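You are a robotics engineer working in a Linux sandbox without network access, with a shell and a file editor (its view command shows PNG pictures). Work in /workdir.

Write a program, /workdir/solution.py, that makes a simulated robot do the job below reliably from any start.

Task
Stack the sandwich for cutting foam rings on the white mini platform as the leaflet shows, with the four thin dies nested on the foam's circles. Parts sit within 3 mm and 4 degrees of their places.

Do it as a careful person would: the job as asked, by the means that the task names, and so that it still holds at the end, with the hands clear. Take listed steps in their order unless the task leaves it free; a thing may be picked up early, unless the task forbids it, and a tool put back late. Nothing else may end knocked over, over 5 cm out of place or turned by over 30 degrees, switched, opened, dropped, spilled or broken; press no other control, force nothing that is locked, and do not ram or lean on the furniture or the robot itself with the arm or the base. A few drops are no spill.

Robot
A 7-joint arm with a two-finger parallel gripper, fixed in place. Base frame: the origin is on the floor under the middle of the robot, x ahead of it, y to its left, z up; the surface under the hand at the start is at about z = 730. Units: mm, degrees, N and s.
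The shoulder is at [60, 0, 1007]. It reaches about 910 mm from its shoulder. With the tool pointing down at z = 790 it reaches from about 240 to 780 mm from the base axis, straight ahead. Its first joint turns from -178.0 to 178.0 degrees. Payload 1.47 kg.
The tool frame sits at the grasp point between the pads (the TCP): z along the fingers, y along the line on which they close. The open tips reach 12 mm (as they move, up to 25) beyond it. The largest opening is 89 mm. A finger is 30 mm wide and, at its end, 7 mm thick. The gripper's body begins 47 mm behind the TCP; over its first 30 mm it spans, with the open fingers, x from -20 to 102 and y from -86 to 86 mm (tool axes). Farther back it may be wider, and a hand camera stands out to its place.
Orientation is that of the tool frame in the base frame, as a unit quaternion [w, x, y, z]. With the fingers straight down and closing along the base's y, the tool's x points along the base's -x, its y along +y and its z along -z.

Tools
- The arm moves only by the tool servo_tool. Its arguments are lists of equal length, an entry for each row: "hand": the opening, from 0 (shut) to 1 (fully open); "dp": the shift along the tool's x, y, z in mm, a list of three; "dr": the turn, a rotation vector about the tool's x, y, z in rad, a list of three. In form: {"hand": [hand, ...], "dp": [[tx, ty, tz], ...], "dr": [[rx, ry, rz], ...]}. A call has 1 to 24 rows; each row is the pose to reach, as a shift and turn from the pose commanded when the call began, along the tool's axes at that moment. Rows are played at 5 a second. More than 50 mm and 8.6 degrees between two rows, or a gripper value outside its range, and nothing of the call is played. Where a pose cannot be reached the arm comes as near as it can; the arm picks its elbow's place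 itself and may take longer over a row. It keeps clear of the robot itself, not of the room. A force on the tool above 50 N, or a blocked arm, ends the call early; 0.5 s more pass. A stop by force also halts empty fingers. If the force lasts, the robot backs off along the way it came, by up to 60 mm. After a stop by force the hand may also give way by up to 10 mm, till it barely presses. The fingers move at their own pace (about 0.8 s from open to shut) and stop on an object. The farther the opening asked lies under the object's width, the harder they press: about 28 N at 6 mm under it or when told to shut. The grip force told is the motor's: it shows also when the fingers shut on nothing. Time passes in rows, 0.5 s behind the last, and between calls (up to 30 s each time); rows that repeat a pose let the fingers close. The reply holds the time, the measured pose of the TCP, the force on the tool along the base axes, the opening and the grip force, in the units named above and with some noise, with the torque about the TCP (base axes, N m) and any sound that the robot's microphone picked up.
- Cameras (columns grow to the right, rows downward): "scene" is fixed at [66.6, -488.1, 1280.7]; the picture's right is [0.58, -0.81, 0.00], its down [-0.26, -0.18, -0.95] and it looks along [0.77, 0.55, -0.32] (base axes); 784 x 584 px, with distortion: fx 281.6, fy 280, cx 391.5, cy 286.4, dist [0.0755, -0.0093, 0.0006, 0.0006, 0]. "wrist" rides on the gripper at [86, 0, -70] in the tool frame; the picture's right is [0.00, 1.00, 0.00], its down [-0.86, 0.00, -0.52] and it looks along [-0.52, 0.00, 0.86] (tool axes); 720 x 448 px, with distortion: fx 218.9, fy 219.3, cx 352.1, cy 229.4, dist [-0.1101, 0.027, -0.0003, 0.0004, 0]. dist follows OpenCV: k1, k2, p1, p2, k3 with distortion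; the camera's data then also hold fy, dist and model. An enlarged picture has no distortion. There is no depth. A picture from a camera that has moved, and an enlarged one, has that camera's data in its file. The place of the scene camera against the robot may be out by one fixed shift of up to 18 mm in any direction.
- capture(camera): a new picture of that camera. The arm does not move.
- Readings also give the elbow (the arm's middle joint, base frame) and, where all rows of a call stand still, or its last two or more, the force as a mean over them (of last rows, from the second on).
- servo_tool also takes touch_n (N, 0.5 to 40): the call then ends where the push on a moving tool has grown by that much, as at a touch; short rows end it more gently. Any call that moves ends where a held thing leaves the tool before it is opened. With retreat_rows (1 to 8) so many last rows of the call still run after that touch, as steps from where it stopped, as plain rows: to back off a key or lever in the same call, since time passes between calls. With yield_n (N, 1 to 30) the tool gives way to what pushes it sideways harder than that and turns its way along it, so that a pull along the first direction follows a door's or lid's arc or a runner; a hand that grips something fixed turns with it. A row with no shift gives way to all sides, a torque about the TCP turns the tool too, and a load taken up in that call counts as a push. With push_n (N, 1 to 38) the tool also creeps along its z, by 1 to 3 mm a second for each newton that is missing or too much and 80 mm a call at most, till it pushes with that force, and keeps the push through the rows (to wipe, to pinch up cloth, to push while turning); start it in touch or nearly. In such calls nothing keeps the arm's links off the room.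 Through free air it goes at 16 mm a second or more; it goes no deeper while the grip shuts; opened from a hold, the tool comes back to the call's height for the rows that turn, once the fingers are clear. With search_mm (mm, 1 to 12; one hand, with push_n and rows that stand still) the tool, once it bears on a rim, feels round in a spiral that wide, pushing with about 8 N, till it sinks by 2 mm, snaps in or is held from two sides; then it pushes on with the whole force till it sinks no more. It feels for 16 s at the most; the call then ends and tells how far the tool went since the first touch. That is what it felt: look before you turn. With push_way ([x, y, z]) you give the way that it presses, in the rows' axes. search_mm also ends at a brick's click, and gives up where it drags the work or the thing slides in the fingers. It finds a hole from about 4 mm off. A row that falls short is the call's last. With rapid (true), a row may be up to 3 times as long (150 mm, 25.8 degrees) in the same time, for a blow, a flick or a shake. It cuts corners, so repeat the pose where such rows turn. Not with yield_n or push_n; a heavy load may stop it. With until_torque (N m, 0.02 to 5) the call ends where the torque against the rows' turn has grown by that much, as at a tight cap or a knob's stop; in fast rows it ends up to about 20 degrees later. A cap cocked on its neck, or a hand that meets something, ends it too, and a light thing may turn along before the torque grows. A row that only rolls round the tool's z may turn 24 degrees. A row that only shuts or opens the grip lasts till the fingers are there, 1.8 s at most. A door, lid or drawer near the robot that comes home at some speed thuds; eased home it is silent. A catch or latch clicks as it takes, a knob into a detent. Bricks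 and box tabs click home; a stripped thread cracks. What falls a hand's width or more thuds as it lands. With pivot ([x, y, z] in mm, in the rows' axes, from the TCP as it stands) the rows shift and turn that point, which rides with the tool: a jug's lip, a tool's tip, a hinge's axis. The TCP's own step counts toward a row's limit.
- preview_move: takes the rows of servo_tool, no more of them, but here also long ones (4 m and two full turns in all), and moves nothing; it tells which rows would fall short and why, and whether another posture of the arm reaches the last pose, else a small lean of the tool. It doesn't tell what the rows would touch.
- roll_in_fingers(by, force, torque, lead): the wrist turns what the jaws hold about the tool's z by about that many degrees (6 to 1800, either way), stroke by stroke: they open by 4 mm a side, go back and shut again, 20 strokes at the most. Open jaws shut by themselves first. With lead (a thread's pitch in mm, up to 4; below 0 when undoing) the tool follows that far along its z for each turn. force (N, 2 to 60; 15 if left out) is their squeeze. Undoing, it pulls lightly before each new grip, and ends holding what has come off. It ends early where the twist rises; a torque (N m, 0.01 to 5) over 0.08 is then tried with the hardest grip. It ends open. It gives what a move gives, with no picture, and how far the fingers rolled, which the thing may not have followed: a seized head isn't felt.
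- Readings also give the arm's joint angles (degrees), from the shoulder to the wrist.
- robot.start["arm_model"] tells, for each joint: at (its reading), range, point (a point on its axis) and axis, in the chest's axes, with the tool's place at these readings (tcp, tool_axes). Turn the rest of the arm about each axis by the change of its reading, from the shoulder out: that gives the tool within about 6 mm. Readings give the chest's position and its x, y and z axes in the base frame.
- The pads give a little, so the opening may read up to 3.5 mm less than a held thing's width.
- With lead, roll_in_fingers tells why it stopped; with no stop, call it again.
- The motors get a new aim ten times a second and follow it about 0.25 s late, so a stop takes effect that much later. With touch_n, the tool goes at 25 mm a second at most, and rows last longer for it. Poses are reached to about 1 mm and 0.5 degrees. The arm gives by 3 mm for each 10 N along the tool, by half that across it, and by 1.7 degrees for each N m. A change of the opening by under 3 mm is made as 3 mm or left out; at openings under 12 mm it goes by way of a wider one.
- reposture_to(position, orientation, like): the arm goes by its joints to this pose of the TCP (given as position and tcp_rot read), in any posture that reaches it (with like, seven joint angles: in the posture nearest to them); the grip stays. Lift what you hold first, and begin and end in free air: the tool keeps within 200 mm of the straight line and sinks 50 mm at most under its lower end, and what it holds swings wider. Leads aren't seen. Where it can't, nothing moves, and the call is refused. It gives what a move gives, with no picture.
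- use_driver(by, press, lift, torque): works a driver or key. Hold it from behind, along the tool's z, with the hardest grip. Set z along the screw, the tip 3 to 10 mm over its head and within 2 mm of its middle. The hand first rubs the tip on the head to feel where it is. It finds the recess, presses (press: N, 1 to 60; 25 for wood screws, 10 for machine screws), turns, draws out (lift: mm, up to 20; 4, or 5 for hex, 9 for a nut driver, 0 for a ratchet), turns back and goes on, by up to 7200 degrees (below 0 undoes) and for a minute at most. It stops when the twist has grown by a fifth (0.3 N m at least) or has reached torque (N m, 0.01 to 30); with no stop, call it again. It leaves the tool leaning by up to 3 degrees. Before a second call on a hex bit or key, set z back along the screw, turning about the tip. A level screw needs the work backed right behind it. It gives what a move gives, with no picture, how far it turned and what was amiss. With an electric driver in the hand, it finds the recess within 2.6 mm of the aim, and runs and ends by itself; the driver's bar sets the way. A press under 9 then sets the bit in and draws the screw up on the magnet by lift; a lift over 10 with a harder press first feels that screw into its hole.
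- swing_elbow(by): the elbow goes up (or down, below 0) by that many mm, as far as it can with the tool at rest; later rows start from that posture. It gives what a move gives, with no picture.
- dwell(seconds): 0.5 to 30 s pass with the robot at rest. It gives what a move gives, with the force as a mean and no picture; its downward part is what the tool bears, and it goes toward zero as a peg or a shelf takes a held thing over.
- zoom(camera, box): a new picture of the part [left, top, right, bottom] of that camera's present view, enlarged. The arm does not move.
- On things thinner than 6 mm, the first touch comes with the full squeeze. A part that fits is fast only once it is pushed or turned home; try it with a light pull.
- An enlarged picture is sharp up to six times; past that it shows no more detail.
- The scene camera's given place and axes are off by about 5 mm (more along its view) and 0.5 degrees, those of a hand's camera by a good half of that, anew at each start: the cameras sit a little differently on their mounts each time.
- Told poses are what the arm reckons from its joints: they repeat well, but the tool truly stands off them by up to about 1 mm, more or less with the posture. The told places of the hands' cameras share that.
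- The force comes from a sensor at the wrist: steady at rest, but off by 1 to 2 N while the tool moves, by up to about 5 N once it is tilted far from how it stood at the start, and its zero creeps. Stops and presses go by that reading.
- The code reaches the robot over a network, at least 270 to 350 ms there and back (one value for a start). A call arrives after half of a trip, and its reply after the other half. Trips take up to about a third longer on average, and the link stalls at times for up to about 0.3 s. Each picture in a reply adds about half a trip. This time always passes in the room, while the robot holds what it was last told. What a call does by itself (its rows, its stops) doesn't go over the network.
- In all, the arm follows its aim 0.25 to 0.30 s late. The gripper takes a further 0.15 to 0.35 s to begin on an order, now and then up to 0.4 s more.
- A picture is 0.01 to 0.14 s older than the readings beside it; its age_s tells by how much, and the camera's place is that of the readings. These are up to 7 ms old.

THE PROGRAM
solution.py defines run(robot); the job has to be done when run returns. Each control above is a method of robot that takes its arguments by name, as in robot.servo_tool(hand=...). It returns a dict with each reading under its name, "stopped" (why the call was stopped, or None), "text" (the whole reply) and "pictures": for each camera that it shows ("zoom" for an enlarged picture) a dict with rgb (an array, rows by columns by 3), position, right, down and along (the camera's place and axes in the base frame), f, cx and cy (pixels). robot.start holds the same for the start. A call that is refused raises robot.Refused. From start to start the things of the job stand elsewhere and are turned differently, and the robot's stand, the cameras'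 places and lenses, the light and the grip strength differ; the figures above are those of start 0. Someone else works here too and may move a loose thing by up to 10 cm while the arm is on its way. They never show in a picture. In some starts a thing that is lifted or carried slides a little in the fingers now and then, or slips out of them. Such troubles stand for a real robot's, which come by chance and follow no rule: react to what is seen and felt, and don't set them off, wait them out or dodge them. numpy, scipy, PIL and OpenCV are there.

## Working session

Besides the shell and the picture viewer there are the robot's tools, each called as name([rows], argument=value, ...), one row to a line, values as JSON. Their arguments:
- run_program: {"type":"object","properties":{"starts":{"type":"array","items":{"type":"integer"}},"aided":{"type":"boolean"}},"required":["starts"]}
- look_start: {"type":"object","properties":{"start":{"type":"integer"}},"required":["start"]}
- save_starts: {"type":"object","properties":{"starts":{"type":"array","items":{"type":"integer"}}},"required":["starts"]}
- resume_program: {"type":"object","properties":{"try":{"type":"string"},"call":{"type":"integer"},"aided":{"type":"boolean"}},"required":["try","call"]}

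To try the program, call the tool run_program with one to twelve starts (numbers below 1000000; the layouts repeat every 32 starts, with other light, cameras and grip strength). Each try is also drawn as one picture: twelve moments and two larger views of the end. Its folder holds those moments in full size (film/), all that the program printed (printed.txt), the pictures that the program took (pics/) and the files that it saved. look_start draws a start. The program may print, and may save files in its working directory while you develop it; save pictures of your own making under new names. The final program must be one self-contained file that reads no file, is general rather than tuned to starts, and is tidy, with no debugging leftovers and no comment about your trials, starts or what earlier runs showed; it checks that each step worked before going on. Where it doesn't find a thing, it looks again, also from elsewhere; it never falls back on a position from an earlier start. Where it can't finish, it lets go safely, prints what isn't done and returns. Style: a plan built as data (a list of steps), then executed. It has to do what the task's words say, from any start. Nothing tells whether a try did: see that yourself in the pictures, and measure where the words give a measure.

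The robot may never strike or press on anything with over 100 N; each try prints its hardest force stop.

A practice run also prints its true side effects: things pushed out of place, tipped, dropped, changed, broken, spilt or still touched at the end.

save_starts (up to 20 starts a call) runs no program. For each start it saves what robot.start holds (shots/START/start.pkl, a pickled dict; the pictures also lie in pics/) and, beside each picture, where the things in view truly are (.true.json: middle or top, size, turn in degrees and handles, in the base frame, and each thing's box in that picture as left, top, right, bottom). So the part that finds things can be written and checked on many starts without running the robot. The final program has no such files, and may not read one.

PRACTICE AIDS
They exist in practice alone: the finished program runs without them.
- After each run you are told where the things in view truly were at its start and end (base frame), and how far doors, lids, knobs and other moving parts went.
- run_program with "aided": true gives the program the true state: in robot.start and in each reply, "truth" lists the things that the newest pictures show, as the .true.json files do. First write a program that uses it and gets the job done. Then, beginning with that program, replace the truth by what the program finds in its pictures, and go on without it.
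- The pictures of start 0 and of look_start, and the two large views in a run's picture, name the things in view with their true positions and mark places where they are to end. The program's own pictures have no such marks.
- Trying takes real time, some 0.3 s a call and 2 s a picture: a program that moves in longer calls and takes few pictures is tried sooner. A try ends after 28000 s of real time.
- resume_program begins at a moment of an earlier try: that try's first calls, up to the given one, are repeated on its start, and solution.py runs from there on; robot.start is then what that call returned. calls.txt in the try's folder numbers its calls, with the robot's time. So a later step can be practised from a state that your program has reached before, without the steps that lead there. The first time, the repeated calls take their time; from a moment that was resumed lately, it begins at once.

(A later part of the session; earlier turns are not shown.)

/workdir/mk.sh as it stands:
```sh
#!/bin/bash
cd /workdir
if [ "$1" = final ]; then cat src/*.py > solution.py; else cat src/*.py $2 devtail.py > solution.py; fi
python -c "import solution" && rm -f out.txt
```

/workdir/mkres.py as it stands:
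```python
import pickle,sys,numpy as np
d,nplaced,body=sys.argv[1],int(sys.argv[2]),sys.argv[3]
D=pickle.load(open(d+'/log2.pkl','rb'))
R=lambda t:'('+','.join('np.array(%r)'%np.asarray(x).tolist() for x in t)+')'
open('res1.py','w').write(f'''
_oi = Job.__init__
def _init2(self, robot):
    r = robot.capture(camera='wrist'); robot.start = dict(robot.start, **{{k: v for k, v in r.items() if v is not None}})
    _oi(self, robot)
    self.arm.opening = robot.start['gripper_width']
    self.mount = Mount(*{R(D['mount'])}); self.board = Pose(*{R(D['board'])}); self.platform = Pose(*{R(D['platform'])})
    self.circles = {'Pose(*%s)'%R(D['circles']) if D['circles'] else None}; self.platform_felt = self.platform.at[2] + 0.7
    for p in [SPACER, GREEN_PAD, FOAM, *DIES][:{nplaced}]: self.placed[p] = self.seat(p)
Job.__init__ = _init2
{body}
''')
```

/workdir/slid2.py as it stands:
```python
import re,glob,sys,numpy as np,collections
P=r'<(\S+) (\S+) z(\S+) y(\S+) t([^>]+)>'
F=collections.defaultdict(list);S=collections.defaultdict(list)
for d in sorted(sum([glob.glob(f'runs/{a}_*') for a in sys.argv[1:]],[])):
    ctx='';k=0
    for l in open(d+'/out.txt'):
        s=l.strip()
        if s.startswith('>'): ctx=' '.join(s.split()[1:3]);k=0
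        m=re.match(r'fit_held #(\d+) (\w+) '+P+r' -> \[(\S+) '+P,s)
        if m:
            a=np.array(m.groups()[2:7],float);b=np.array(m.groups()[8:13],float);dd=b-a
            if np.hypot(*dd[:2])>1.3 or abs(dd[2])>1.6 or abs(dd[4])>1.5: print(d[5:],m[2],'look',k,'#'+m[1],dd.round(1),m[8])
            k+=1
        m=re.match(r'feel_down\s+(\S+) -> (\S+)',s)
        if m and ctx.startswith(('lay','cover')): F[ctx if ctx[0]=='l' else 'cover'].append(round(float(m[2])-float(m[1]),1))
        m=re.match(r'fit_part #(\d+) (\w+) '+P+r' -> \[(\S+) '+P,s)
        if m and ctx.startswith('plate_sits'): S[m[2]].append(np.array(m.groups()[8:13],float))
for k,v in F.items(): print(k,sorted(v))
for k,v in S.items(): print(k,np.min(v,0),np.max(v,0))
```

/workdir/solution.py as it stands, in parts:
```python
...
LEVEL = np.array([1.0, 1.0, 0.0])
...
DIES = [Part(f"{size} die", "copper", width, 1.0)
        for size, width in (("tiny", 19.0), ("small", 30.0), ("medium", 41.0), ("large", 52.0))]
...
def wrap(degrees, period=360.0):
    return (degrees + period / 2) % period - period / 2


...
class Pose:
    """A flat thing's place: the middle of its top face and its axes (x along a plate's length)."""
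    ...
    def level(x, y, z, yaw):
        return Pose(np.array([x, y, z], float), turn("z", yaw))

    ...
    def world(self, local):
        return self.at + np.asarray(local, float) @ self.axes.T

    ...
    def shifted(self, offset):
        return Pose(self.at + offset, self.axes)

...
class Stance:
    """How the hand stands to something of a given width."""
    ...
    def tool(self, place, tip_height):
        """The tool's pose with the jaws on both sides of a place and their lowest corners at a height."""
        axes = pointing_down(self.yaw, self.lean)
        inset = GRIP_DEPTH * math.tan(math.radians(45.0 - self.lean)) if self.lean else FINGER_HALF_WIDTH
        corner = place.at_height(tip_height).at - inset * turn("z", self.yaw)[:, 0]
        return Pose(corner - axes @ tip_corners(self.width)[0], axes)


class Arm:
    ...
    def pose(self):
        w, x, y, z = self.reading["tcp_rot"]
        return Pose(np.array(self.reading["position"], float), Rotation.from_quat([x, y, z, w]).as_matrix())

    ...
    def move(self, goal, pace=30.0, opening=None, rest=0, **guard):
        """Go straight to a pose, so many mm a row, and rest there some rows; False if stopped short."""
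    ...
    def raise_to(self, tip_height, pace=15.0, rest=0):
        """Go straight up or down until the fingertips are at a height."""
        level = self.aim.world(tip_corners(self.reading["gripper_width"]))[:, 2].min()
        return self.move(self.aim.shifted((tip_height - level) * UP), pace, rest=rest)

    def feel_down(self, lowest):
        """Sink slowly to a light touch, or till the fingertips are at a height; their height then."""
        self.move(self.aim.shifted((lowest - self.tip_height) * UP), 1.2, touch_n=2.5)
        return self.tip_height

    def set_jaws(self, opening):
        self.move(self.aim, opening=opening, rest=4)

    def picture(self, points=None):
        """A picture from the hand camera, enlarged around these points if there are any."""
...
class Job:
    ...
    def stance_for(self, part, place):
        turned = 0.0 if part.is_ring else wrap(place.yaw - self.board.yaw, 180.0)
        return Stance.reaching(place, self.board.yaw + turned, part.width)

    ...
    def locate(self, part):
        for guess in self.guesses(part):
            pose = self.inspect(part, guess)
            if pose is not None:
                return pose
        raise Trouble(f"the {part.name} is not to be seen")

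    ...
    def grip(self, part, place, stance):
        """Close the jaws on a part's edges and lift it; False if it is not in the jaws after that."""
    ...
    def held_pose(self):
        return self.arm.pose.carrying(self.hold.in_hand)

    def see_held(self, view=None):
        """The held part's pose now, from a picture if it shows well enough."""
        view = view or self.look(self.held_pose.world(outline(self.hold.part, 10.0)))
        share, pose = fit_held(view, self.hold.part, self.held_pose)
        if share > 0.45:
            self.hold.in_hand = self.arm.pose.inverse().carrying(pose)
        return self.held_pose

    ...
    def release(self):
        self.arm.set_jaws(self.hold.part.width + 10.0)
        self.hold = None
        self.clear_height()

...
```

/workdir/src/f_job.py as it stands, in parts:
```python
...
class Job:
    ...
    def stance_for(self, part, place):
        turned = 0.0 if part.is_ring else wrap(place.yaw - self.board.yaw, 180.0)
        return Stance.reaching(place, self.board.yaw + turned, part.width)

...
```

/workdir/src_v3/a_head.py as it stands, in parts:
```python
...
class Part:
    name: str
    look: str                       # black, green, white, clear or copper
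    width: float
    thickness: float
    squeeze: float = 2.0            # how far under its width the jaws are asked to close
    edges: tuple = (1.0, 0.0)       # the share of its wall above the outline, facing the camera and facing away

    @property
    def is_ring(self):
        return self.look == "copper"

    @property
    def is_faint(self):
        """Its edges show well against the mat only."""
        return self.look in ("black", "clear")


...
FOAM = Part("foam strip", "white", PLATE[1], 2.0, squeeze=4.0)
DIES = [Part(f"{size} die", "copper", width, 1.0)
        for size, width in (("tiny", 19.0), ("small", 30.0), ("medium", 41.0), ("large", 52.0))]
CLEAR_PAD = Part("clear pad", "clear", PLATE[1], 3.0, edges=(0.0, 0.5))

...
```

```bash
cd /workdir && python slid2.py 015 020 022 2>&1 | cut -c1-200 | head -70
```

```text
015_start52 clear look 0 #161 [-1.7  0.4 -1.5 -0.4  0.8] 0.89
015_start55 large look 0 #142 [1.6 0.3 0.9 0.  0.6] 1.00
015_start55 large look 1 #147 [-1.4 -0.3 -0.7  0.  -0.5] 0.84
015_start56 green look 1 #43 [ 0.1 -1.  -2.  -0.2  0.1] 0.86
015_start57 clear look 0 #159 [-1.7  0.7 -1.  -0.1  0.3] 0.88
015_start58 clear look 0 #159 [-1.6  0.1 -1.4  0.3  0.3] 0.84
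015_start59 tiny look 0 #76 [-0.3 -0.3  1.9  0.   0.3] 1.00
015_start60 large look 0 #138 [ 1.3 -0.7  1.   0.   0.1] 0.98
015_start61 clear look 0 #154 [-1.6  0.2 -1.6  0.   0.4] 0.91
015_start62 green look 0 #40 [ 1.6 -0.5  0.5 -0.5  0.3] 0.88
015_start62 clear look 0 #155 [-1.8  0.2 -1.6 -0.1  0.6] 0.91
015_start63 clear look 0 #173 [-1.9  0.1 -1.8 -0.1  0.5] 0.86
020_start64 tiny look 0 #91 [ 0.9 -0.6  1.6  0.   0.2] 1.00
020_start64 tiny look 1 #96 [-1.3  0.2 -1.6  0.   0. ] 1.00
020_start65 foam look 1 #68 [ 0.5  0.  -1.7  0.  -0.3] 0.99
020_start65 large look 0 #153 [ 0.1 -0.2  0.2  0.   3.6] 1.00
020_start68 foam look 1 #72 [1.3 0.2 0.9 0.2 0. ] 1.00
020_start69 large look 1 #153 [-0.1 -0.1 -3.6  0.  -0.3] 0.87
020_start72 large look 0 #147 [ 1.  -0.9  0.7  0.   0.1] 0.99
022_start76 large look 0 #149 [ 1.2 -0.5  1.1  0.   0.1] 1.00
022_start78 medium look 1 #139 [-0.6  0.2 -3.   0.  -0.1] 0.88
022_start80 clear look 0 #166 [-0.4  0.2  0.   0.   1.6] 0.96
022_start83 green look 0 #46 [ 0.9 -1.5  0.   0.8  0.1] 0.89
022_start83 medium look 0 #134 [ 0.7 -1.1  0.8  0.   0. ] 1.00
022_start84 large look 0 #148 [ 1.3 -0.3  1.1  0.   0.7] 1.00
022_start86 large look 1 #158 [-0.1  0.1 -2.6  0.   0.3] 0.86
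022_start86 clear look 0 #172 [-1.4  0.3  0.1  0.3  1.3] 1.00
lay_plate black [-0.5, -0.4, -0.3, -0.2, -0.2, -0.1, 0.0, 0.0, -0.0, 0.1, 0.1, 0.1, 0.1, 0.1, 0.2, 0.3, 0.3, 0.3, 0.3, 0.4, 0.4, 0.4, 0.5, 0.5, 0.5, 0.6, 0.6, 0.6, 0.7, 0.7, 0.7, 0.9, 1.1, 2.0, 3.5, 4
lay_plate green [-0.0, 0.1, 0.1, 0.2, 0.2, 0.2, 0.2, 0.3, 0.3, 0.4, 0.4, 0.4, 0.5, 0.5, 0.5, 0.5, 0.5, 0.5, 0.6, 0.7, 0.7, 0.7, 0.8, 0.8, 0.8, 0.9, 1.1, 1.1, 1.3, 1.3, 1.7, 3.3, 4.3, 4.8, 5.0, 5.4]
lay_plate foam [-0.6, -0.3, -0.3, -0.2, -0.2, -0.1, -0.1, 0.0, -0.0, -0.0, 0.0, 0.1, 0.2, 0.2, 0.2, 0.2, 0.2, 0.2, 0.2, 0.3, 0.4, 0.4, 0.4, 0.5, 0.5, 0.5, 0.6, 0.6, 0.6, 0.7, 0.7, 0.7, 0.8, 1.0, 1.4, 
lay_plate clear [-0.3, -0.0, 0.0, -0.0, -0.0, 0.1, 0.1, 0.1, 0.2, 0.2, 0.3, 0.3, 0.4, 0.4, 0.4, 0.5, 0.5, 0.5, 0.6, 0.7, 0.7, 0.7, 0.7, 0.7, 0.8, 1.0, 1.1, 1.1, 1.2, 1.2, 1.4, 1.4, 1.5, 1.7, 2.1, 3.4]
cover [1.8, 1.8, 1.8, 2.0, 2.2, 2.2, 2.3, 2.3, 2.3, 2.4, 2.6, 2.8]
black [-8.00e-01 -5.00e-01  7.57e+02 -2.00e-01  0.00e+00] [4.000e-01 3.000e-01 7.597e+02 5.000e-01 7.000e-01]
green [-8.000e-01 -7.000e-01  7.602e+02 -4.000e-01  0.000e+00] [5.000e-01 7.000e-01 7.638e+02 4.000e-01 5.000e-01]
foam [-9.000e-01 -6.000e-01  7.623e+02 -4.000e-01  0.000e+00] [8.000e-01 7.000e-01 7.655e+02 7.000e-01 5.000e-01]
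```

```bash
cd /workdir && ./mk.sh final && md5sum solution.py && tail -15 solution.py
```

```text
9c69ae331a8546ba00139005f61e3eaf  solution.py
    ("check the dies", Job.check_dies),
]


def run(robot):
    job = Job(robot)
    for done, (_, action, *arguments) in enumerate(PLAN):
        try:
            action(job, *arguments)
        except (Trouble, robot.Refused) as trouble:
            print(f"Stopped: {trouble}. Not done: {', '.join(step[0] for step in PLAN[done:])}.")
            break
    else:
        print("The sandwich is stacked.")
    job.withdraw()
```

run_program(starts=[100,101,102,103,104,105,106,107,108,109,110,111])

```text
start 100: the program ran to its end; ended at 326 s after 182 calls; force stops 0; side effects: none; picture: runs/029_start100/film.png
truly, at the start (base frame, mm): black card spacer middle [592.0, -320.0, 756.0], turned -90.0 degrees; green mini pad middle [592.0, 30.0, 757.0], turned -90.0 degrees; marked foam strip middle [592.0, -420.0, 757.0], turned -90.0 degrees; tiny copper circle die middle [630.0, -510.0, 757.0], turned -90.0 degrees; small copper circle die middle [555.0, 120.0, 757.0], turned -90.0 degrees; medium copper circle die middle [555.0, -510.0, 757.0], turned -90.0 degrees; large copper circle die middle [630.0, 120.0, 757.0], turned -90.0 degrees; clear mini pad middle [592.0, -70.0, 757.0], turned -90.0 degrees; white mini platform middle [592.0, -195.0, 752.0], turned -90.0 degrees; thin die board middle [620.0, -195.0, 750.0], turned -90.0 degrees
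truly, at the end (base frame, mm): green mini pad middle [592.0, -195.0, 759.0], turned -90.0 degrees; marked foam strip middle [593.0, -195.0, 762.0], turned -90.0 degrees; tiny copper circle die middle [592.0, -195.0, 763.0], turned -96.0 degrees; small copper circle die middle [592.0, -195.0, 763.0], turned -90.0 degrees; medium copper circle die middle [592.0, -195.0, 763.0], turned -90.0 degrees; large copper circle die middle [593.0, -196.0, 763.0], turned -90.0 degrees; clear mini pad middle [593.0, -195.0, 765.0], turned -90.0 degrees; white mini platform middle [592.0, -195.0, 752.0], turned -90.0 degrees; thin die board middle [620.0, -195.0, 750.0], turned -90.0 degrees; die sandwich leaflet middle [884.0, -106.0, 863.0], turned -97.0 degrees
The sandwich is stacked.

start 101: the program ran to its end; ended at 349 s after 187 calls; force stops 0; side effects: none; picture: runs/029_start101/film.png
truly, at the start (base frame, mm): black card spacer middle [680.0, 228.0, 756.0], turned -45.0 degrees; green mini pad middle [433.0, 475.0, 757.0], turned -45.0 degrees; marked foam strip middle [751.0, 157.0, 757.0], turned -45.0 degrees; tiny copper circle die middle [841.0, 120.0, 757.0], turned -45.0 degrees; small copper circle die middle [343.0, 513.0, 757.0], turned -45.0 degrees; medium copper circle die middle [788.0, 67.0, 757.0], turned -45.0 degrees; large copper circle die middle [396.0, 566.0, 757.0], turned -45.0 degrees; clear mini pad middle [503.0, 404.0, 757.0], turned -45.0 degrees
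truly, at the end (base frame, mm): green mini pad middle [592.0, 316.0, 759.0], turned -45.0 degrees; marked foam strip middle [592.0, 316.0, 762.0], turned -45.0 degrees; tiny copper circle die middle [593.0, 316.0, 763.0], turned -40.0 degrees; small copper circle die middle [592.0, 316.0, 763.0], turned -45.0 degrees; medium copper circle die middle [592.0, 316.0, 763.0], turned -45.0 degrees; large copper circle die middle [592.0, 316.0, 763.0], turned -45.0 degrees; clear mini pad middle [592.0, 316.0, 765.0], turned -45.0 degrees; white mini platform middle [592.0, 316.0, 752.0], turned -45.0 degrees; thin die board middle [612.0, 336.0, 750.0], turned -45.0 degrees; die sandwich leaflet middle [768.0, 537.0, 863.0], turned -44.0 degrees
The sandwich is stacked.

start 102: the program ran to its end; ended at 325 s after 178 calls; force stops 0; side effects: none; picture: runs/029_start102/film.png
truly, at the start (base frame, mm): black card spacer middle [542.0, -320.0, 756.0], turned -90.0 degrees; green mini pad middle [542.0, 30.0, 757.0], turned -90.0 degrees; marked foam strip middle [542.0, -420.0, 757.0], turned -90.0 degrees; small copper circle die middle [505.0, 120.0, 757.0], turned -90.0 degrees; large copper circle die middle [580.0, 120.0, 757.0], turned -90.0 degrees; clear mini pad middle [542.0, -70.0, 757.0], turned -90.0 degrees; yellow t-shirt middle [585.0, 316.0, 758.0], its own corners (two of the hem, then the upper outer ends) [[648.0, 298.0, 732.0], [619.0, 385.0, 732.0], [589.0, 412.0, 731.0], [629.0, 234.0, 731.0]], the middle of its top edge [485.0, 337.0, 732.0], 21% lying open
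truly, at the end (base frame, mm): green mini pad middle [543.0, -195.0, 759.0], turned -90.0 degrees; marked foam strip middle [542.0, -195.0, 762.0], turned -90.0 degrees; tiny copper circle die middle [541.0, -195.0, 763.0], turned -90.0 degrees; small copper circle die middle [541.0, -195.0, 763.0], turned -90.0 degrees; medium copper circle die middle [541.0, -195.0, 763.0], turned -90.0 degrees; large copper circle die middle [541.0, -195.0, 763.0], turned -90.0 degrees; clear mini pad middle [543.0, -195.0, 765.0], turned -90.0 degrees; white mini platform middle [543.0, -195.0, 752.0], turned -90.0 degrees; thin die board middle [570.0, -195.0, 750.0], turned -90.0 degrees; die sandwich leaflet middle [833.0, -107.0, 863.0], turned -89.0 degrees
The sandwich is stacked.

start 103: the program ran to its end; ended at 320 s after 177 calls; force stops 0; side effects: none; picture: runs/029_start103/film.png
truly, at the start (base frame, mm): black card spacer middle [539.0, 369.0, 756.0], turned -45.0 degrees; green mini pad middle [291.0, 617.0, 757.0], turned -45.0 degrees; marked foam strip middle [610.0, 298.0, 757.0], turned -45.0 degrees; tiny copper circle die middle [700.0, 262.0, 757.0], turned -45.0 degrees; small copper circle die middle [202.0, 654.0, 757.0], turned -45.0 degrees; medium copper circle die middle [647.0, 209.0, 757.0], turned -45.0 degrees; large copper circle die middle [255.0, 707.0, 757.0], turned -45.0 degrees; clear mini pad middle [362.0, 546.0, 757.0], turned -45.0 degrees; white mini platform middle [450.0, 457.0, 752.0], turned -45.0 degrees; thin die board middle [470.0, 477.0, 750.0], turned -45.0 degrees
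truly, at the end (base frame, mm): black card spacer middle [451.0, 458.0, 757.0], turned -45.0 degrees; green mini pad middle [450.0, 457.0, 759.0], turned -45.0 degrees; marked foam strip middle [450.0, 458.0, 762.0], turned -45.0 degrees; tiny copper circle die middle [450.0, 458.0, 763.0], turned -45.0 degrees; small copper circle die middle [450.0, 458.0, 763.0], turned -45.0 degrees; medium copper circle die middle [450.0, 457.0, 763.0], turned -45.0 degrees; large copper circle die middle [450.0, 457.0, 763.0], turned -45.0 degrees; clear mini pad middle [451.0, 458.0, 765.0], turned -45.0 degrees; white mini platform middle [451.0, 458.0, 752.0], turned -45.0 degrees; thin die board middle [470.0, 477.0, 750.0], turned -45.0 degrees; die sandwich leaflet middle [668.0, 612.0, 863.0], turned -46.0 degrees
The sandwich is stacked.

start 104: the program ran to its end; ended at 329 s after 183 calls; force stops 0; side effects: none; picture: runs/029_start104/film.png
truly, at the start (base frame, mm): black card spacer middle [610.0, 298.0, 756.0], turned -45.0 degrees; green mini pad middle [362.0, 546.0, 757.0], turned -45.0 degrees; marked foam strip middle [680.0, 228.0, 757.0], turned -45.0 degrees; tiny copper circle die middle [771.0, 191.0, 757.0], turned -45.0 degrees; small copper circle die middle [272.0, 583.0, 757.0], turned -45.0 degrees; medium copper circle die middle [718.0, 138.0, 757.0], turned -45.0 degrees; large copper circle die middle [325.0, 636.0, 757.0], turned -45.0 degrees; clear mini pad middle [433.0, 475.0, 757.0], turned -45.0 degrees
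truly, at the end (base frame, mm): green mini pad middle [521.0, 387.0, 759.0], turned -45.0 degrees; marked foam strip middle [521.0, 387.0, 762.0], turned -45.0 degrees; tiny copper circle die middle [521.0, 387.0, 763.0], turned -45.0 degrees; small copper circle die middle [521.0, 387.0, 763.0], turned -45.0 degrees; medium copper circle die middle [521.0, 387.0, 763.0], turned -45.0 degrees; large copper circle die middle [521.0, 387.0, 763.0], turned -45.0 degrees; clear mini pad middle [521.0, 387.0, 765.0], turned -45.0 degrees; white mini platform middle [522.0, 387.0, 752.0], turned -45.0 degrees; thin die board middle [541.0, 407.0, 750.0], turned -45.0 degrees; die sandwich leaflet middle [692.0, 645.0, 863.0], turned -43.0 degrees
The sandwich is stacked.

start 105: the program ran to its end; ended at 352 s after 182 calls; force stops 0; side effects: none; picture: runs/029_start105/film.png
truly, at the start (base frame, mm): black card spacer middle [542.0, -220.0, 756.0], turned -90.0 degrees; green mini pad middle [542.0, 130.0, 757.0], turned -90.0 degrees; marked foam strip middle [542.0, -320.0, 757.0], turned -90.0 degrees; tiny copper circle die middle [580.0, -410.0, 757.0], turned -90.0 degrees; small copper circle die middle [505.0, 220.0, 757.0], turned -90.0 degrees; medium copper circle die middle [505.0, -410.0, 757.0], turned -90.0 degrees; large copper circle die middle [580.0, 220.0, 757.0], turned -90.0 degrees; clear mini pad middle [542.0, 30.0, 757.0], turned -90.0 degrees; white mini platform middle [542.0, -95.0, 752.0], turned -90.0 degrees; thin die board middle [570.0, -95.0, 750.0], turned -90.0 degrees
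truly, at the end (base frame, mm): black card spacer middle [542.0, -95.0, 757.0], turned -90.0 degrees; green mini pad middle [543.0, -94.0, 759.0], turned -90.0 degrees; marked foam strip middle [542.0, -94.0, 762.0], turned -90.0 degrees; tiny copper circle die middle [543.0, -94.0, 763.0], turned -90.0 degrees; small copper circle die middle [542.0, -94.0, 763.0], turned -90.0 degrees; medium copper circle die middle [542.0, -94.0, 763.0], turned -90.0 degrees; large copper circle die middle [541.0, -94.0, 763.0], turned -90.0 degrees; clear mini pad middle [542.0, -95.0, 765.0], turned -90.0 degrees; white mini platform middle [542.0, -95.0, 752.0], turned -90.0 degrees; thin die board middle [570.0, -95.0, 750.0], turned -90.0 degrees; die sandwich leaflet middle [844.0, -125.0, 863.0], turned -95.0 degrees
The sandwich is stacked.

start 106: the program ran to its end; ended at 312 s after 173 calls; force stops 0; side effects: none; picture: runs/029_start106/film.png
truly, at the start (base frame, mm): black card spacer middle [592.0, -120.0, 756.0], turned -90.0 degrees; green mini pad middle [592.0, 230.0, 757.0], turned -90.0 degrees; marked foam strip middle [592.0, -220.0, 757.0], turned -90.0 degrees; tiny copper circle die middle [630.0, -310.0, 757.0], turned -90.0 degrees; small copper circle die middle [555.0, 320.0, 757.0], turned -90.0 degrees; medium copper circle die middle [555.0, -310.0, 757.0], turned -90.0 degrees; large copper circle die middle [630.0, 320.0, 757.0], turned -90.0 degrees; clear mini pad middle [592.0, 130.0, 757.0], turned -90.0 degrees; white mini platform middle [592.0, 5.0, 752.0], turned -90.0 degrees; thin die board middle [620.0, 5.0, 750.0], turned -90.0 degrees; yellow t-shirt middle [635.0, 516.0, 758.0], its own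 corners (two of the hem, then the upper outer ends) [[698.0, 498.0, 732.0], [669.0, 585.0, 732.0], [639.0, 612.0, 731.0], [679.0, 434.0, 731.0]], the middle of its top edge [535.0, 537.0, 732.0], 21% lying open
truly, at the end (base frame, mm): green mini pad middle [593.0, 5.0, 759.0], turned -90.0 degrees; marked foam strip middle [592.0, 5.0, 762.0], turned -90.0 degrees; tiny copper circle die middle [593.0, 5.0, 763.0], turned -90.0 degrees; small copper circle die middle [592.0, 5.0, 763.0], turned -90.0 degrees; medium copper circle die middle [591.0, 5.0, 763.0], turned -90.0 degrees; large copper circle die middle [592.0, 5.0, 763.0], turned -90.0 degrees; clear mini pad middle [593.0, 5.0, 765.0], turned -90.0 degrees; white mini platform middle [592.0, 5.0, 752.0], turned -90.0 degrees; thin die board middle [620.0, 5.0, 750.0], turned -90.0 degrees; die sandwich leaflet middle [896.0, -26.0, 863.0], turned -95.0 degrees
The sandwich is stacked.

start 107: the program ran to its end; ended at 342 s after 185 calls; force stops 0; side effects: none; picture: runs/029_start107/film.png
truly, at the start (base frame, mm): black card spacer middle [574.0, 334.0, 756.0], turned -45.0 degrees; green mini pad middle [327.0, 581.0, 757.0], turned -45.0 degrees; marked foam strip middle [645.0, 263.0, 757.0], turned -45.0 degrees; small copper circle die middle [237.0, 619.0, 757.0], turned -45.0 degrees; medium copper circle die middle [682.0, 173.0, 757.0], turned -45.0 degrees; large copper circle die middle [290.0, 672.0, 757.0], turned -45.0 degrees; clear mini pad middle [397.0, 511.0, 757.0], turned -45.0 degrees; white mini platform middle [486.0, 422.0, 752.0], turned -45.0 degrees; thin die board middle [506.0, 442.0, 750.0], turned -45.0 degrees
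truly, at the end (base frame, mm): green mini pad middle [485.0, 422.0, 759.0], turned -45.0 degrees; marked foam strip middle [485.0, 422.0, 762.0], turned -45.0 degrees; tiny copper circle die middle [485.0, 421.0, 763.0], turned -46.0 degrees; small copper circle die middle [485.0, 422.0, 763.0], turned -45.0 degrees; medium copper circle die middle [485.0, 422.0, 763.0], turned -45.0 degrees; large copper circle die middle [485.0, 422.0, 763.0], turned -45.0 degrees; clear mini pad middle [486.0, 422.0, 765.0], turned -45.0 degrees; white mini platform middle [486.0, 422.0, 752.0], turned -45.0 degrees; thin die board middle [506.0, 442.0, 750.0], turned -45.0 degrees; die sandwich leaflet middle [676.0, 637.0, 863.0], turned -49.0 degrees
The sandwich is stacked.

start 108: the program ran to its end; ended at 342 s after 188 calls; force stops 0; side effects: none; picture: runs/029_start108/film.png
truly, at the start (base frame, mm): black card spacer middle [542.0, -270.0, 756.0], turned -90.0 degrees; green mini pad middle [542.0, 80.0, 757.0], turned -90.0 degrees; marked foam strip middle [542.0, -370.0, 757.0], turned -90.0 degrees; tiny copper circle die middle [580.0, -460.0, 757.0], turned -90.0 degrees; small copper circle die middle [505.0, 170.0, 757.0], turned -90.0 degrees; medium copper circle die middle [505.0, -460.0, 757.0], turned -90.0 degrees; large copper circle die middle [580.0, 170.0, 757.0], turned -90.0 degrees; clear mini pad middle [542.0, -20.0, 757.0], turned -90.0 degrees; white mini platform middle [542.0, -145.0, 752.0], turned -90.0 degrees; thin die board middle [570.0, -145.0, 750.0], turned -90.0 degrees; die sandwich leaflet middle [810.0, -69.0, 863.0], turned -91.0 degrees
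truly, at the end (base frame, mm): green mini pad middle [542.0, -145.0, 759.0], turned -90.0 degrees; marked foam strip middle [542.0, -145.0, 762.0], turned -90.0 degrees; tiny copper circle die middle [543.0, -145.0, 763.0], turned -90.0 degrees; small copper circle die middle [542.0, -144.0, 763.0], turned -90.0 degrees; medium copper circle die middle [542.0, -144.0, 763.0], turned -90.0 degrees; large copper circle die middle [541.0, -145.0, 763.0], turned -90.0 degrees; clear mini pad middle [542.0, -145.0, 765.0], turned -90.0 degrees; white mini platform middle [542.0, -145.0, 752.0], turned -90.0 degrees; thin die board middle [570.0, -145.0, 750.0], turned -90.0 degrees; die sandwich leaflet middle [810.0, -69.0, 863.0], turned -91.0 degrees
The sandwich is stacked.

start 109: the program ran to its end; ended at 332 s after 177 calls; force stops 0; side effects: none; picture: runs/029_start109/film.png
truly, at the start (base frame, mm): black card spacer middle [645.0, 263.0, 756.0], turned -45.0 degrees; green mini pad middle [397.0, 511.0, 757.0], turned -45.0 degrees; marked foam strip middle [716.0, 192.0, 757.0], turned -45.0 degrees; small copper circle die middle [308.0, 548.0, 757.0], turned -45.0 degrees; medium copper circle die middle [753.0, 103.0, 757.0], turned -45.0 degrees; large copper circle die middle [361.0, 601.0, 757.0], turned -45.0 degrees; clear mini pad middle [468.0, 440.0, 757.0], turned -45.0 degrees; yellow t-shirt middle [226.0, 743.0, 758.0], its own corners (two of the hem, then the upper outer ends) [[283.0, 775.0, 732.0], [201.0, 816.0, 732.0], [160.0, 814.0, 731.0], [315.0, 716.0, 731.0]], the middle of its top edge [140.0, 687.0, 732.0], 21% lying open
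truly, at the end (base frame, mm): marked foam strip middle [557.0, 352.0, 762.0], turned -45.0 degrees; tiny copper circle die middle [556.0, 352.0, 763.0], turned -45.0 degrees; small copper circle die middle [557.0, 351.0, 763.0], turned -45.0 degrees; medium copper circle die middle [557.0, 351.0, 763.0], turned -45.0 degrees; large copper circle die middle [557.0, 351.0, 763.0], turned -45.0 degrees; clear mini pad middle [556.0, 352.0, 765.0], turned -45.0 degrees; white mini platform middle [557.0, 351.0, 752.0], turned -45.0 degrees; thin die board middle [576.0, 371.0, 750.0], turned -45.0 degrees; die sandwich leaflet middle [749.0, 564.0, 863.0], turned -41.0 degrees
The sandwich is stacked.

start 110: the program ran to its end; ended at 331 s after 187 calls; force stops 0; side effects: none; picture: runs/029_start110/film.png
truly, at the start (base frame, mm): black card spacer middle [592.0, -270.0, 756.0], turned -90.0 degrees; green mini pad middle [592.0, 80.0, 757.0], turned -90.0 degrees; marked foam strip middle [592.0, -370.0, 757.0], turned -90.0 degrees; tiny copper circle die middle [630.0, -460.0, 757.0], turned -90.0 degrees; small copper circle die middle [555.0, 170.0, 757.0], turned -90.0 degrees; medium copper circle die middle [555.0, -460.0, 757.0], turned -90.0 degrees; large copper circle die middle [630.0, 170.0, 757.0], turned -90.0 degrees; clear mini pad middle [592.0, -20.0, 757.0], turned -90.0 degrees; white mini platform middle [592.0, -145.0, 752.0], turned -90.0 degrees; thin die board middle [620.0, -145.0, 750.0], turned -90.0 degrees; die sandwich leaflet middle [878.0, -184.0, 863.0], turned -90.0 degrees
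truly, at the end (base frame, mm): green mini pad middle [593.0, -145.0, 759.0], turned -90.0 degrees; marked foam strip middle [593.0, -145.0, 762.0], turned -90.0 degrees; tiny copper circle die middle [592.0, -144.0, 763.0], turned -90.0 degrees; small copper circle die middle [592.0, -145.0, 763.0], turned -90.0 degrees; medium copper circle die middle [592.0, -145.0, 763.0], turned -91.0 degrees; large copper circle die middle [593.0, -144.0, 763.0], turned -90.0 degrees; clear mini pad middle [592.0, -145.0, 765.0], turned -90.0 degrees; white mini platform middle [592.0, -145.0, 752.0], turned -90.0 degrees; thin die board middle [620.0, -145.0, 750.0], turned -90.0 degrees; die sandwich leaflet middle [878.0, -184.0, 863.0], turned -90.0 degrees
The sandwich is stacked.

start 111: the program ran to its end; ended at 343 s after 195 calls; force stops 0; side effects: none; picture: runs/029_start111/film.png
truly, at the start (base frame, mm): black card spacer middle [592.0, -220.0, 756.0], turned -90.0 degrees; green mini pad middle [592.0, 130.0, 757.0], turned -90.0 degrees; marked foam strip middle [592.0, -320.0, 757.0], turned -90.0 degrees; tiny copper circle die middle [630.0, -410.0, 757.0], turned -90.0 degrees; small copper circle die middle [555.0, 220.0, 757.0], turned -90.0 degrees; medium copper circle die middle [555.0, -410.0, 757.0], turned -90.0 degrees; large copper circle die middle [630.0, 220.0, 757.0], turned -90.0 degrees; clear mini pad middle [592.0, 30.0, 757.0], turned -90.0 degrees; white mini platform middle [592.0, -95.0, 752.0], turned -90.0 degrees
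truly, at the end (base frame, mm): green mini pad middle [592.0, -95.0, 759.0], turned -90.0 degrees; marked foam strip middle [592.0, -95.0, 762.0], turned -90.0 degrees; tiny copper circle die middle [592.0, -94.0, 763.0], turned -90.0 degrees; small copper circle die middle [593.0, -94.0, 763.0], turned -90.0 degrees; medium copper circle die middle [593.0, -94.0, 763.0], turned -90.0 degrees; large copper circle die middle [592.0, -95.0, 763.0], turned -90.0 degrees; clear mini pad middle [592.0, -95.0, 765.0], turned -90.0 degrees; white mini platform middle [592.0, -95.0, 752.0], turned -90.0 degrees; thin die board middle [620.0, -95.0, 750.0], turned -90.0 degrees; die sandwich leaflet middle [885.0, -91.0, 863.0], turned -92.0 degrees
The sandwich is stacked.
```

```bash
cd /workdir && cp solution.py final_v1.py && grep -n "candidates  #.* tiny" runs/022_start77/out.txt | tail -3 | cut -c1-80; grep -n "candidates  #.* tiny" runs/022_start79/out.txt | tail -3| cut -c1-80; cat > exp_body.py <<'E'
def _rel(self):
    self.arm.picture()
    return round(wrap(self.arm.pose.yaw - _TR['tiny']['yaw'] - 90.0), 1)
def experiment(self):
    part, arm = DIES[0], self.arm
    self.likely[part] = [Pose.level(*self.platform.world([37.9, -315.6, 0])[:2], self.board.at[2] + 10, self.board.yaw)]
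    home = self.locate(part)
    for delta in (0, 1.5, 3, 4.5, 6, 7.5, 9, 10.5, 12, 13.5, 15, 18, 21, -1.5, -3, -4.5, -6, -7.5, -9):
        self.likely[part] = [home]
        place = self.locate(part)
        y0 = _TR['tiny']['yaw'] + 90.0
        stance = Stance(y0 + delta, self.stance_for(part, place).lean, part.width)
        arm.move(stance.tool(place, place.at[2] + 8.0), 15.0, opening=part.width + 13.0)
        floor = arm.feel_down(self.board.at[2] - 5.0)
        arm.move(stance.tool(place, floor + 3.0), rest=1)
        ys = [_rel(self)]
        arm.set_jaws(17.0); ys.append(_rel(self))
        if not self.grip(part, place, stance): return
        ys.append(_rel(self)); w = arm.reading['gripper_width']
        a = arm.aim
        arm.move(a.shifted(200 * self.board.axes[:, 1])); ys.append(_rel(self))
        arm.move(a); ys.append(_rel(self))
        self.see_held()
        arm.move(arm.aim.shifted((home.at - self.held_pose.at) * LEVEL))
        arm.raise_to(floor + 3.3, 6.0, rest=1)
        self.release()
        print(delta, ys, _rel(self), w)
PLAN = [('x', experiment)]
Job.experiment = experiment
E
python mkres.py runs/022_start77 3 "$(cat exp_body.py)"; ./mk.sh dev res1.py
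```

```text
15:candidates  #15 tiny -> []
103:    candidates  #82 tiny -> [[1.00 <38.0 -314.5 z757.1 y-0.0 t0.0>]]
104:    candidates  #82 tiny -> [[1.00 <34.0 -314.5 z748.1 y-0.0 t0.0>]]
15:candidates  #15 tiny -> [[0.10 <634.0 236.0 z757.0 y0.0 t0.0>]]
103:    candidates  #83 tiny -> [[1.00 <37.2 -314.8 z757.0 y0.0 t0.0>]]
104:    candidates  #83 tiny -> [[1.00 <31.2 -314.8 z748.0 y0.0 t0.0>]]
```

resume_program(try="022_start77", call=81, aided=true)

```text
start 77: the program ran to its end; ended at 854 s after 403 calls; force stops 0; side effects: none; picture: runs/030_start77/film.png
truly, at the start (base frame, mm): black card spacer middle [645.0, 263.0, 756.0], turned -45.0 degrees; green mini pad middle [397.0, 511.0, 757.0], turned -45.0 degrees; marked foam strip middle [716.0, 192.0, 757.0], turned -45.0 degrees; small copper circle die middle [308.0, 548.0, 757.0], turned -45.0 degrees; medium copper circle die middle [753.0, 103.0, 757.0], turned -45.0 degrees; large copper circle die middle [361.0, 601.0, 757.0], turned -45.0 degrees; clear mini pad middle [468.0, 440.0, 757.0], turned -45.0 degrees
truly, at the end (base frame, mm): green mini pad middle [557.0, 352.0, 759.0], turned -45.0 degrees; marked foam strip middle [557.0, 352.0, 762.0], turned -45.0 degrees; tiny copper circle die middle [806.0, 155.0, 757.0], turned -49.0 degrees; small copper circle die middle [308.0, 548.0, 757.0], turned -45.0 degrees; medium copper circle die middle [753.0, 102.0, 757.0], turned -45.0 degrees; large copper circle die middle [361.0, 601.0, 757.0], turned -45.0 degrees; clear mini pad middle [468.0, 440.0, 757.0], turned -45.0 degrees; white mini platform middle [557.0, 352.0, 752.0], turned -45.0 degrees; thin die board middle [576.0, 371.0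, 750.0], turned -45.0 degrees; die sandwich leaflet middle [749.0, 564.0, 863.0], turned -41.0 degrees
0 [0.3, 0.3, 0.3, 0.3, 0.3] 1.3 18.8
1.5 [1.3, 3.3, 3.3, 2.6, 3.5] 3.6 18.8
3 [3.0, 3.0, 3.0, 3.0, 3.0] 3.0 18.8
4.5 [4.7, 5.7, 5.6, 5.6, 5.7] 5.6 18.8
6 [5.7, 5.8, 5.8, 5.8, 5.8] 5.8 18.8
7.5 [7.9, 9.9, 9.9, 9.9, 9.9] 8.9 18.8
9 [9.1, 8.1, 8.1, 8.1, 8.1] 8.1 18.8
10.5 [10.5, 10.5, 10.5, 10.5, 10.6] 9.6 18.8
12 [12.0, 12.0, 12.0, 12.0, 12.1] 12.0 18.8
13.5 [13.6, 13.6, 13.6, 13.6, 13.7] 13.7 18.8
15 [15.4, 16.4, 16.3, 16.4, 16.4] 16.3 18.8
18 [17.8, 17.8, 17.8, 17.8, 17.9] 17.9 18.8
21 [21.3, 20.3, 20.3, 20.4, 20.3] 20.3 18.8
-1.5 [-1.7, -1.7, -1.7, -1.8, -1.7] -1.6 18.8
-3 [-2.8, -2.8, -2.8, -2.7, -2.7] -3.8 18.8
-4.5 [-4.8, -4.8, -5.8, -5.8, -5.7] -5.6 18.8
-6 [-6.2, -5.8, -5.8, -5.8, -5.9] -5.9 18.8
-7.5 [-7.6, -7.6, -7.7, -7.6, -7.6] -7.7 18.8
-9 [-8.7, -5.7, -5.9, -5.7, -5.7] -5.8 18.8
The sandwich is stacked.
```

```bash
cd /workdir && cp -r src src_v4 && python - <<'E'
p='src/a_head.py'
s=open(p).read()
old="""    edges: tuple = (1.0, 0.0)       # the share of its wall above the outline, facing the camera and facing away
"""
s=s.replace(old,old+"""    skew: float = 0.0               # a ring lies steadiest in jaws that are turned this far from the board's axes
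""")
old="""DIES = [Part(f"{size} die", "copper", width, 1.0)
        for size, width in (("tiny", 19.0), ("small", 30.0), ("medium", 41.0), ("large", 52.0))]
"""
assert old in s
s=s.replace(old,"""DIES = [Part("tiny die", "copper", 19.0, 1.0, skew=5.7), Part("small die", "copper", 30.0, 1.0),
        Part("medium die", "copper", 41.0, 1.0), Part("large die", "copper", 52.0, 1.0)]
""")
open(p,'w').write(s)
p='src/f_job.py'
s=open(p).read()
old="turned = 0.0 if part.is_ring else"
assert old in s
s=s.replace(old,"turned = part.skew if part.is_ring else")
open(p,'w').write(s)
E
./mk.sh final; md5sum solution.py
```

```text
936e5f3cba646d52da17baf8399b0fa6  solution.py
```

run_program(starts=[55,59,86,89,100,101])

```text
start 55: the program ran to its end; ended at 354 s after 186 calls; force stops 0; side effects: none; picture: runs/031_start55/film.png
truly, at the start (base frame, mm): black card spacer middle [592.0, -270.0, 756.0], turned -90.0 degrees; green mini pad middle [592.0, 80.0, 757.0], turned -90.0 degrees; marked foam strip middle [592.0, -370.0, 757.0], turned -90.0 degrees; small copper circle die middle [555.0, 170.0, 757.0], turned -90.0 degrees; medium copper circle die middle [555.0, -460.0, 757.0], turned -90.0 degrees; large copper circle die middle [630.0, 170.0, 757.0], turned -90.0 degrees; clear mini pad middle [592.0, -20.0, 757.0], turned -90.0 degrees; white mini platform middle [592.0, -145.0, 752.0], turned -90.0 degrees; thin die board middle [620.0, -145.0, 750.0], turned -90.0 degrees
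truly, at the end (base frame, mm): green mini pad middle [593.0, -145.0, 759.0], turned -90.0 degrees; marked foam strip middle [593.0, -144.0, 762.0], turned -90.0 degrees; tiny copper circle die middle [591.0, -144.0, 763.0], turned -101.0 degrees; small copper circle die middle [592.0, -145.0, 763.0], turned -90.0 degrees; medium copper circle die middle [592.0, -144.0, 763.0], turned -90.0 degrees; large copper circle die middle [591.0, -144.0, 763.0], turned -90.0 degrees; clear mini pad middle [592.0, -145.0, 765.0], turned -90.0 degrees; white mini platform middle [592.0, -145.0, 752.0], turned -90.0 degrees; thin die board middle [620.0, -145.0, 750.0], turned -90.0 degrees; die sandwich leaflet middle [884.0, -230.0, 863.0], turned -84.0 degrees
The sandwich is stacked.

start 59: the program ran to its end; ended at 336 s after 174 calls; force stops 0; side effects: none; picture: runs/031_start59/film.png
truly, at the start (base frame, mm): black card spacer middle [539.0, 369.0, 756.0], turned -45.0 degrees; green mini pad middle [291.0, 617.0, 757.0], turned -45.0 degrees; marked foam strip middle [610.0, 298.0, 757.0], turned -45.0 degrees; small copper circle die middle [202.0, 654.0, 757.0], turned -45.0 degrees; medium copper circle die middle [647.0, 209.0, 757.0], turned -45.0 degrees; large copper circle die middle [255.0, 707.0, 757.0], turned -45.0 degrees; clear mini pad middle [362.0, 546.0, 757.0], turned -45.0 degrees; white mini platform middle [450.0, 457.0, 752.0], turned -45.0 degrees; thin die board middle [470.0, 477.0, 750.0], turned -45.0 degrees
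truly, at the end (base frame, mm): green mini pad middle [451.0, 458.0, 759.0], turned -45.0 degrees; marked foam strip middle [451.0, 457.0, 762.0], turned -45.0 degrees; tiny copper circle die middle [451.0, 458.0, 763.0], turned -46.0 degrees; small copper circle die middle [451.0, 457.0, 763.0], turned -45.0 degrees; medium copper circle die middle [450.0, 457.0, 763.0], turned -45.0 degrees; large copper circle die middle [451.0, 457.0, 763.0], turned -45.0 degrees; clear mini pad middle [451.0, 458.0, 765.0], turned -45.0 degrees; white mini platform middle [450.0, 457.0, 752.0], turned -45.0 degrees; thin die board middle [470.0, 477.0, 750.0], turned -45.0 degrees; die sandwich leaflet middle [728.0, 590.0, 863.0], turned -47.0 degrees
The sandwich is stacked.

start 86: the program ran to its end; ended at 336 s after 180 calls; force stops 0; side effects: none; picture: runs/031_start86/film.png
truly, at the start (base frame, mm): black card spacer middle [539.0, 369.0, 756.0], turned -45.0 degrees; green mini pad middle [291.0, 617.0, 757.0], turned -45.0 degrees; marked foam strip middle [610.0, 298.0, 757.0], turned -45.0 degrees; small copper circle die middle [202.0, 654.0, 757.0], turned -45.0 degrees; medium copper circle die middle [647.0, 209.0, 757.0], turned -45.0 degrees; large copper circle die middle [255.0, 707.0, 757.0], turned -45.0 degrees; clear mini pad middle [362.0, 546.0, 757.0], turned -45.0 degrees
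truly, at the end (base frame, mm): marked foam strip middle [450.0, 458.0, 762.0], turned -45.0 degrees; tiny copper circle die middle [450.0, 458.0, 763.0], turned -46.0 degrees; small copper circle die middle [450.0, 458.0, 763.0], turned -45.0 degrees; medium copper circle die middle [450.0, 458.0, 763.0], turned -45.0 degrees; large copper circle die middle [450.0, 457.0, 763.0], turned -45.0 degrees; clear mini pad middle [451.0, 458.0, 765.0], turned -45.0 degrees; white mini platform middle [451.0, 458.0, 752.0], turned -45.0 degrees; thin die board middle [470.0, 477.0, 750.0], turned -45.0 degrees; die sandwich leaflet middle [667.0, 672.0, 863.0], turned -50.0 degrees
The sandwich is stacked.

start 89: the program ran to its end; ended at 356 s after 185 calls; force stops 0; side effects: none; picture: runs/031_start89/film.png
truly, at the start (base frame, mm): black card spacer middle [542.0, -320.0, 756.0], turned -90.0 degrees; green mini pad middle [542.0, 30.0, 757.0], turned -90.0 degrees; marked foam strip middle [542.0, -420.0, 757.0], turned -90.0 degrees; tiny copper circle die middle [580.0, -510.0, 757.0], turned -90.0 degrees; small copper circle die middle [505.0, 120.0, 757.0], turned -90.0 degrees; medium copper circle die middle [505.0, -510.0, 757.0], turned -90.0 degrees; large copper circle die middle [580.0, 120.0, 757.0], turned -90.0 degrees; clear mini pad middle [542.0, -70.0, 757.0], turned -90.0 degrees; white mini platform middle [542.0, -195.0, 752.0], turned -90.0 degrees; thin die board middle [570.0, -195.0, 750.0], turned -90.0 degrees
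truly, at the end (base frame, mm): green mini pad middle [542.0, -195.0, 759.0], turned -90.0 degrees; marked foam strip middle [542.0, -195.0, 762.0], turned -90.0 degrees; tiny copper circle die middle [542.0, -195.0, 763.0], turned -91.0 degrees; small copper circle die middle [542.0, -194.0, 763.0], turned -90.0 degrees; medium copper circle die middle [541.0, -195.0, 763.0], turned -90.0 degrees; large copper circle die middle [541.0, -195.0, 763.0], turned -90.0 degrees; clear mini pad middle [542.0, -194.0, 765.0], turned -90.0 degrees; white mini platform middle [543.0, -195.0, 752.0], turned -90.0 degrees; thin die board middle [570.0, -195.0, 750.0], turned -90.0 degrees; die sandwich leaflet middle [839.0, -292.0, 863.0], turned -83.0 degrees
The sandwich is stacked.

start 100: the program ran to its end; ended at 320 s after 182 calls; force stops 0; side effects: none; picture: runs/031_start100/film.png
truly, at the start (base frame, mm): black card spacer middle [592.0, -320.0, 756.0], turned -90.0 degrees; green mini pad middle [592.0, 30.0, 757.0], turned -90.0 degrees; marked foam strip middle [592.0, -420.0, 757.0], turned -90.0 degrees; tiny copper circle die middle [630.0, -510.0, 757.0], turned -90.0 degrees; small copper circle die middle [555.0, 120.0, 757.0], turned -90.0 degrees; medium copper circle die middle [555.0, -510.0, 757.0], turned -90.0 degrees; large copper circle die middle [630.0, 120.0, 757.0], turned -90.0 degrees; clear mini pad middle [592.0, -70.0, 757.0], turned -90.0 degrees; white mini platform middle [592.0, -195.0, 752.0], turned -90.0 degrees; thin die board middle [620.0, -195.0, 750.0], turned -90.0 degrees
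truly, at the end (base frame, mm): green mini pad middle [592.0, -195.0, 759.0], turned -90.0 degrees; marked foam strip middle [592.0, -195.0, 762.0], turned -90.0 degrees; tiny copper circle die middle [592.0, -195.0, 763.0], turned -91.0 degrees; small copper circle die middle [593.0, -195.0, 763.0], turned -90.0 degrees; medium copper circle die middle [592.0, -195.0, 763.0], turned -90.0 degrees; large copper circle die middle [592.0, -195.0, 763.0], turned -90.0 degrees; clear mini pad middle [593.0, -195.0, 765.0], turned -90.0 degrees; white mini platform middle [592.0, -195.0, 752.0], turned -90.0 degrees; thin die board middle [620.0, -195.0, 750.0], turned -90.0 degrees; die sandwich leaflet middle [884.0, -106.0, 863.0], turned -97.0 degrees
The sandwich is stacked.

start 101: the program ran to its end; ended at 338 s after 174 calls; force stops 0; side effects: none; picture: runs/031_start101/film.png
truly, at the start (base frame, mm): black card spacer middle [680.0, 228.0, 756.0], turned -45.0 degrees; green mini pad middle [433.0, 475.0, 757.0], turned -45.0 degrees; marked foam strip middle [751.0, 157.0, 757.0], turned -45.0 degrees; tiny copper circle die middle [841.0, 120.0, 757.0], turned -45.0 degrees; small copper circle die middle [343.0, 513.0, 757.0], turned -45.0 degrees; medium copper circle die middle [788.0, 67.0, 757.0], turned -45.0 degrees; large copper circle die middle [396.0, 566.0, 757.0], turned -45.0 degrees; clear mini pad middle [503.0, 404.0, 757.0], turned -45.0 degrees
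truly, at the end (base frame, mm): green mini pad middle [592.0, 316.0, 759.0], turned -45.0 degrees; marked foam strip middle [592.0, 317.0, 762.0], turned -45.0 degrees; tiny copper circle die middle [592.0, 317.0, 763.0], turned -46.0 degrees; small copper circle die middle [592.0, 317.0, 763.0], turned -45.0 degrees; medium copper circle die middle [592.0, 316.0, 763.0], turned -45.0 degrees; large copper circle die middle [592.0, 316.0, 763.0], turned -45.0 degrees; clear mini pad middle [593.0, 316.0, 765.0], turned -45.0 degrees; white mini platform middle [592.0, 316.0, 752.0], turned -45.0 degrees; thin die board middle [612.0, 336.0, 750.0], turned -45.0 degrees; die sandwich leaflet middle [768.0, 537.0, 863.0], turned -44.0 degrees
The sandwich is stacked.
```

```bash
cd /workdir && md5sum solution.py final_v1.py && cp solution.py final_v2.py && sed -n 82,104p runs/031_start55/calls.txt | cut -c1-60 | tr '\n' ';'; ls runs/031_start55 runs/031_start55/pics | head -70 | tr '\n' ' '
```

```text
936e5f3cba646d52da17baf8399b0fa6  solution.py
9c69ae331a8546ba00139005f61e3eaf  final_v1.py
82 167.4 s servo_tool;83 168.8 s servo_tool;84 171.2 s servo_tool;85 173.0 s servo_tool;86 173.5 s zoom;87 177.1 s servo_tool;88 178.6 s servo_tool;89 181.2 s servo_tool;90 183.0 s servo_tool;91 183.4 s zoom;92 185.0 s servo_tool;93 185.3 s zoom;94 187.9 s servo_tool;95 189.3 s servo_tool;96 191.2 s servo_tool;97 191.6 s zoom;98 194.9 s servo_tool;99 199.1 s servo_tool;100 201.7 s servo_tool;101 203.1 s servo_tool;102 205.7 s servo_tool;103 206.1 s zoom;104 209.4 s servo_tool;runs/031_start55: calls.txt film film.png pics printed.txt solution.py  runs/031_start55/pics: 000_scene.json 000_scene.png 000_wrist.json 000_wrist.png 004_wrist.json 004_wrist.png 007_wrist.json 007_wrist.png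 009_wrist.json 009_wrist.png 012_wrist.json 012_wrist.png 015_wrist.json 015_wrist.png 017_zoom.json 017_zoom.png 018_zoom.json 018_zoom.png 019_zoom.json 019_zoom.png 022_zoom.json 022_zoom.png 028_zoom.json 028_zoom.png 036_zoom.json 036_zoom.png 049_zoom.json 049_zoom.png 052_zoom.json 052_zoom.png 060_zoom.json 060_zoom.png 063_zoom.json 063_zoom.png 074_zoom.json 074_zoom.png 076_zoom.json 076_zoom.png 083_zoom.json 083_zoom.png 087_zoom.json 087_zoom.png 097_zoom.json 097_zoom.png 099_zoom.json 099_zoom.png 102_zoom.json 102_zoom.png 109_zoom.json 109_zoom.png 115_zoom.json 115_zoom.png 117_zoom.json 117_zoom.png 122_zoom.json 122_zoom.png 129_zoom.json 129_zoom.png 131_zoom.json 131_zoom.png 138_zoom.json 
```

```bash
cd /workdir && for s in 015_start55 015_start59; do echo == $s; awk '/> add_die  tiny/{f=1} /> add_die  small/{f=0} f' runs/$s/out.txt | grep -E "fit_held|see_die ->|push|feel_down" | cut -c1-150; done; cat > solution.py <<'E'
def run(robot):
    r = robot.capture(camera="wrist")
    print(r["position"], r["gripper_width"], [(t["centre"], t["yaw"], t["tilt"]) for t in r["truth"] if t["name"].startswith("tiny")])
E
```

```text
== 015_start55
== 015_start59
```

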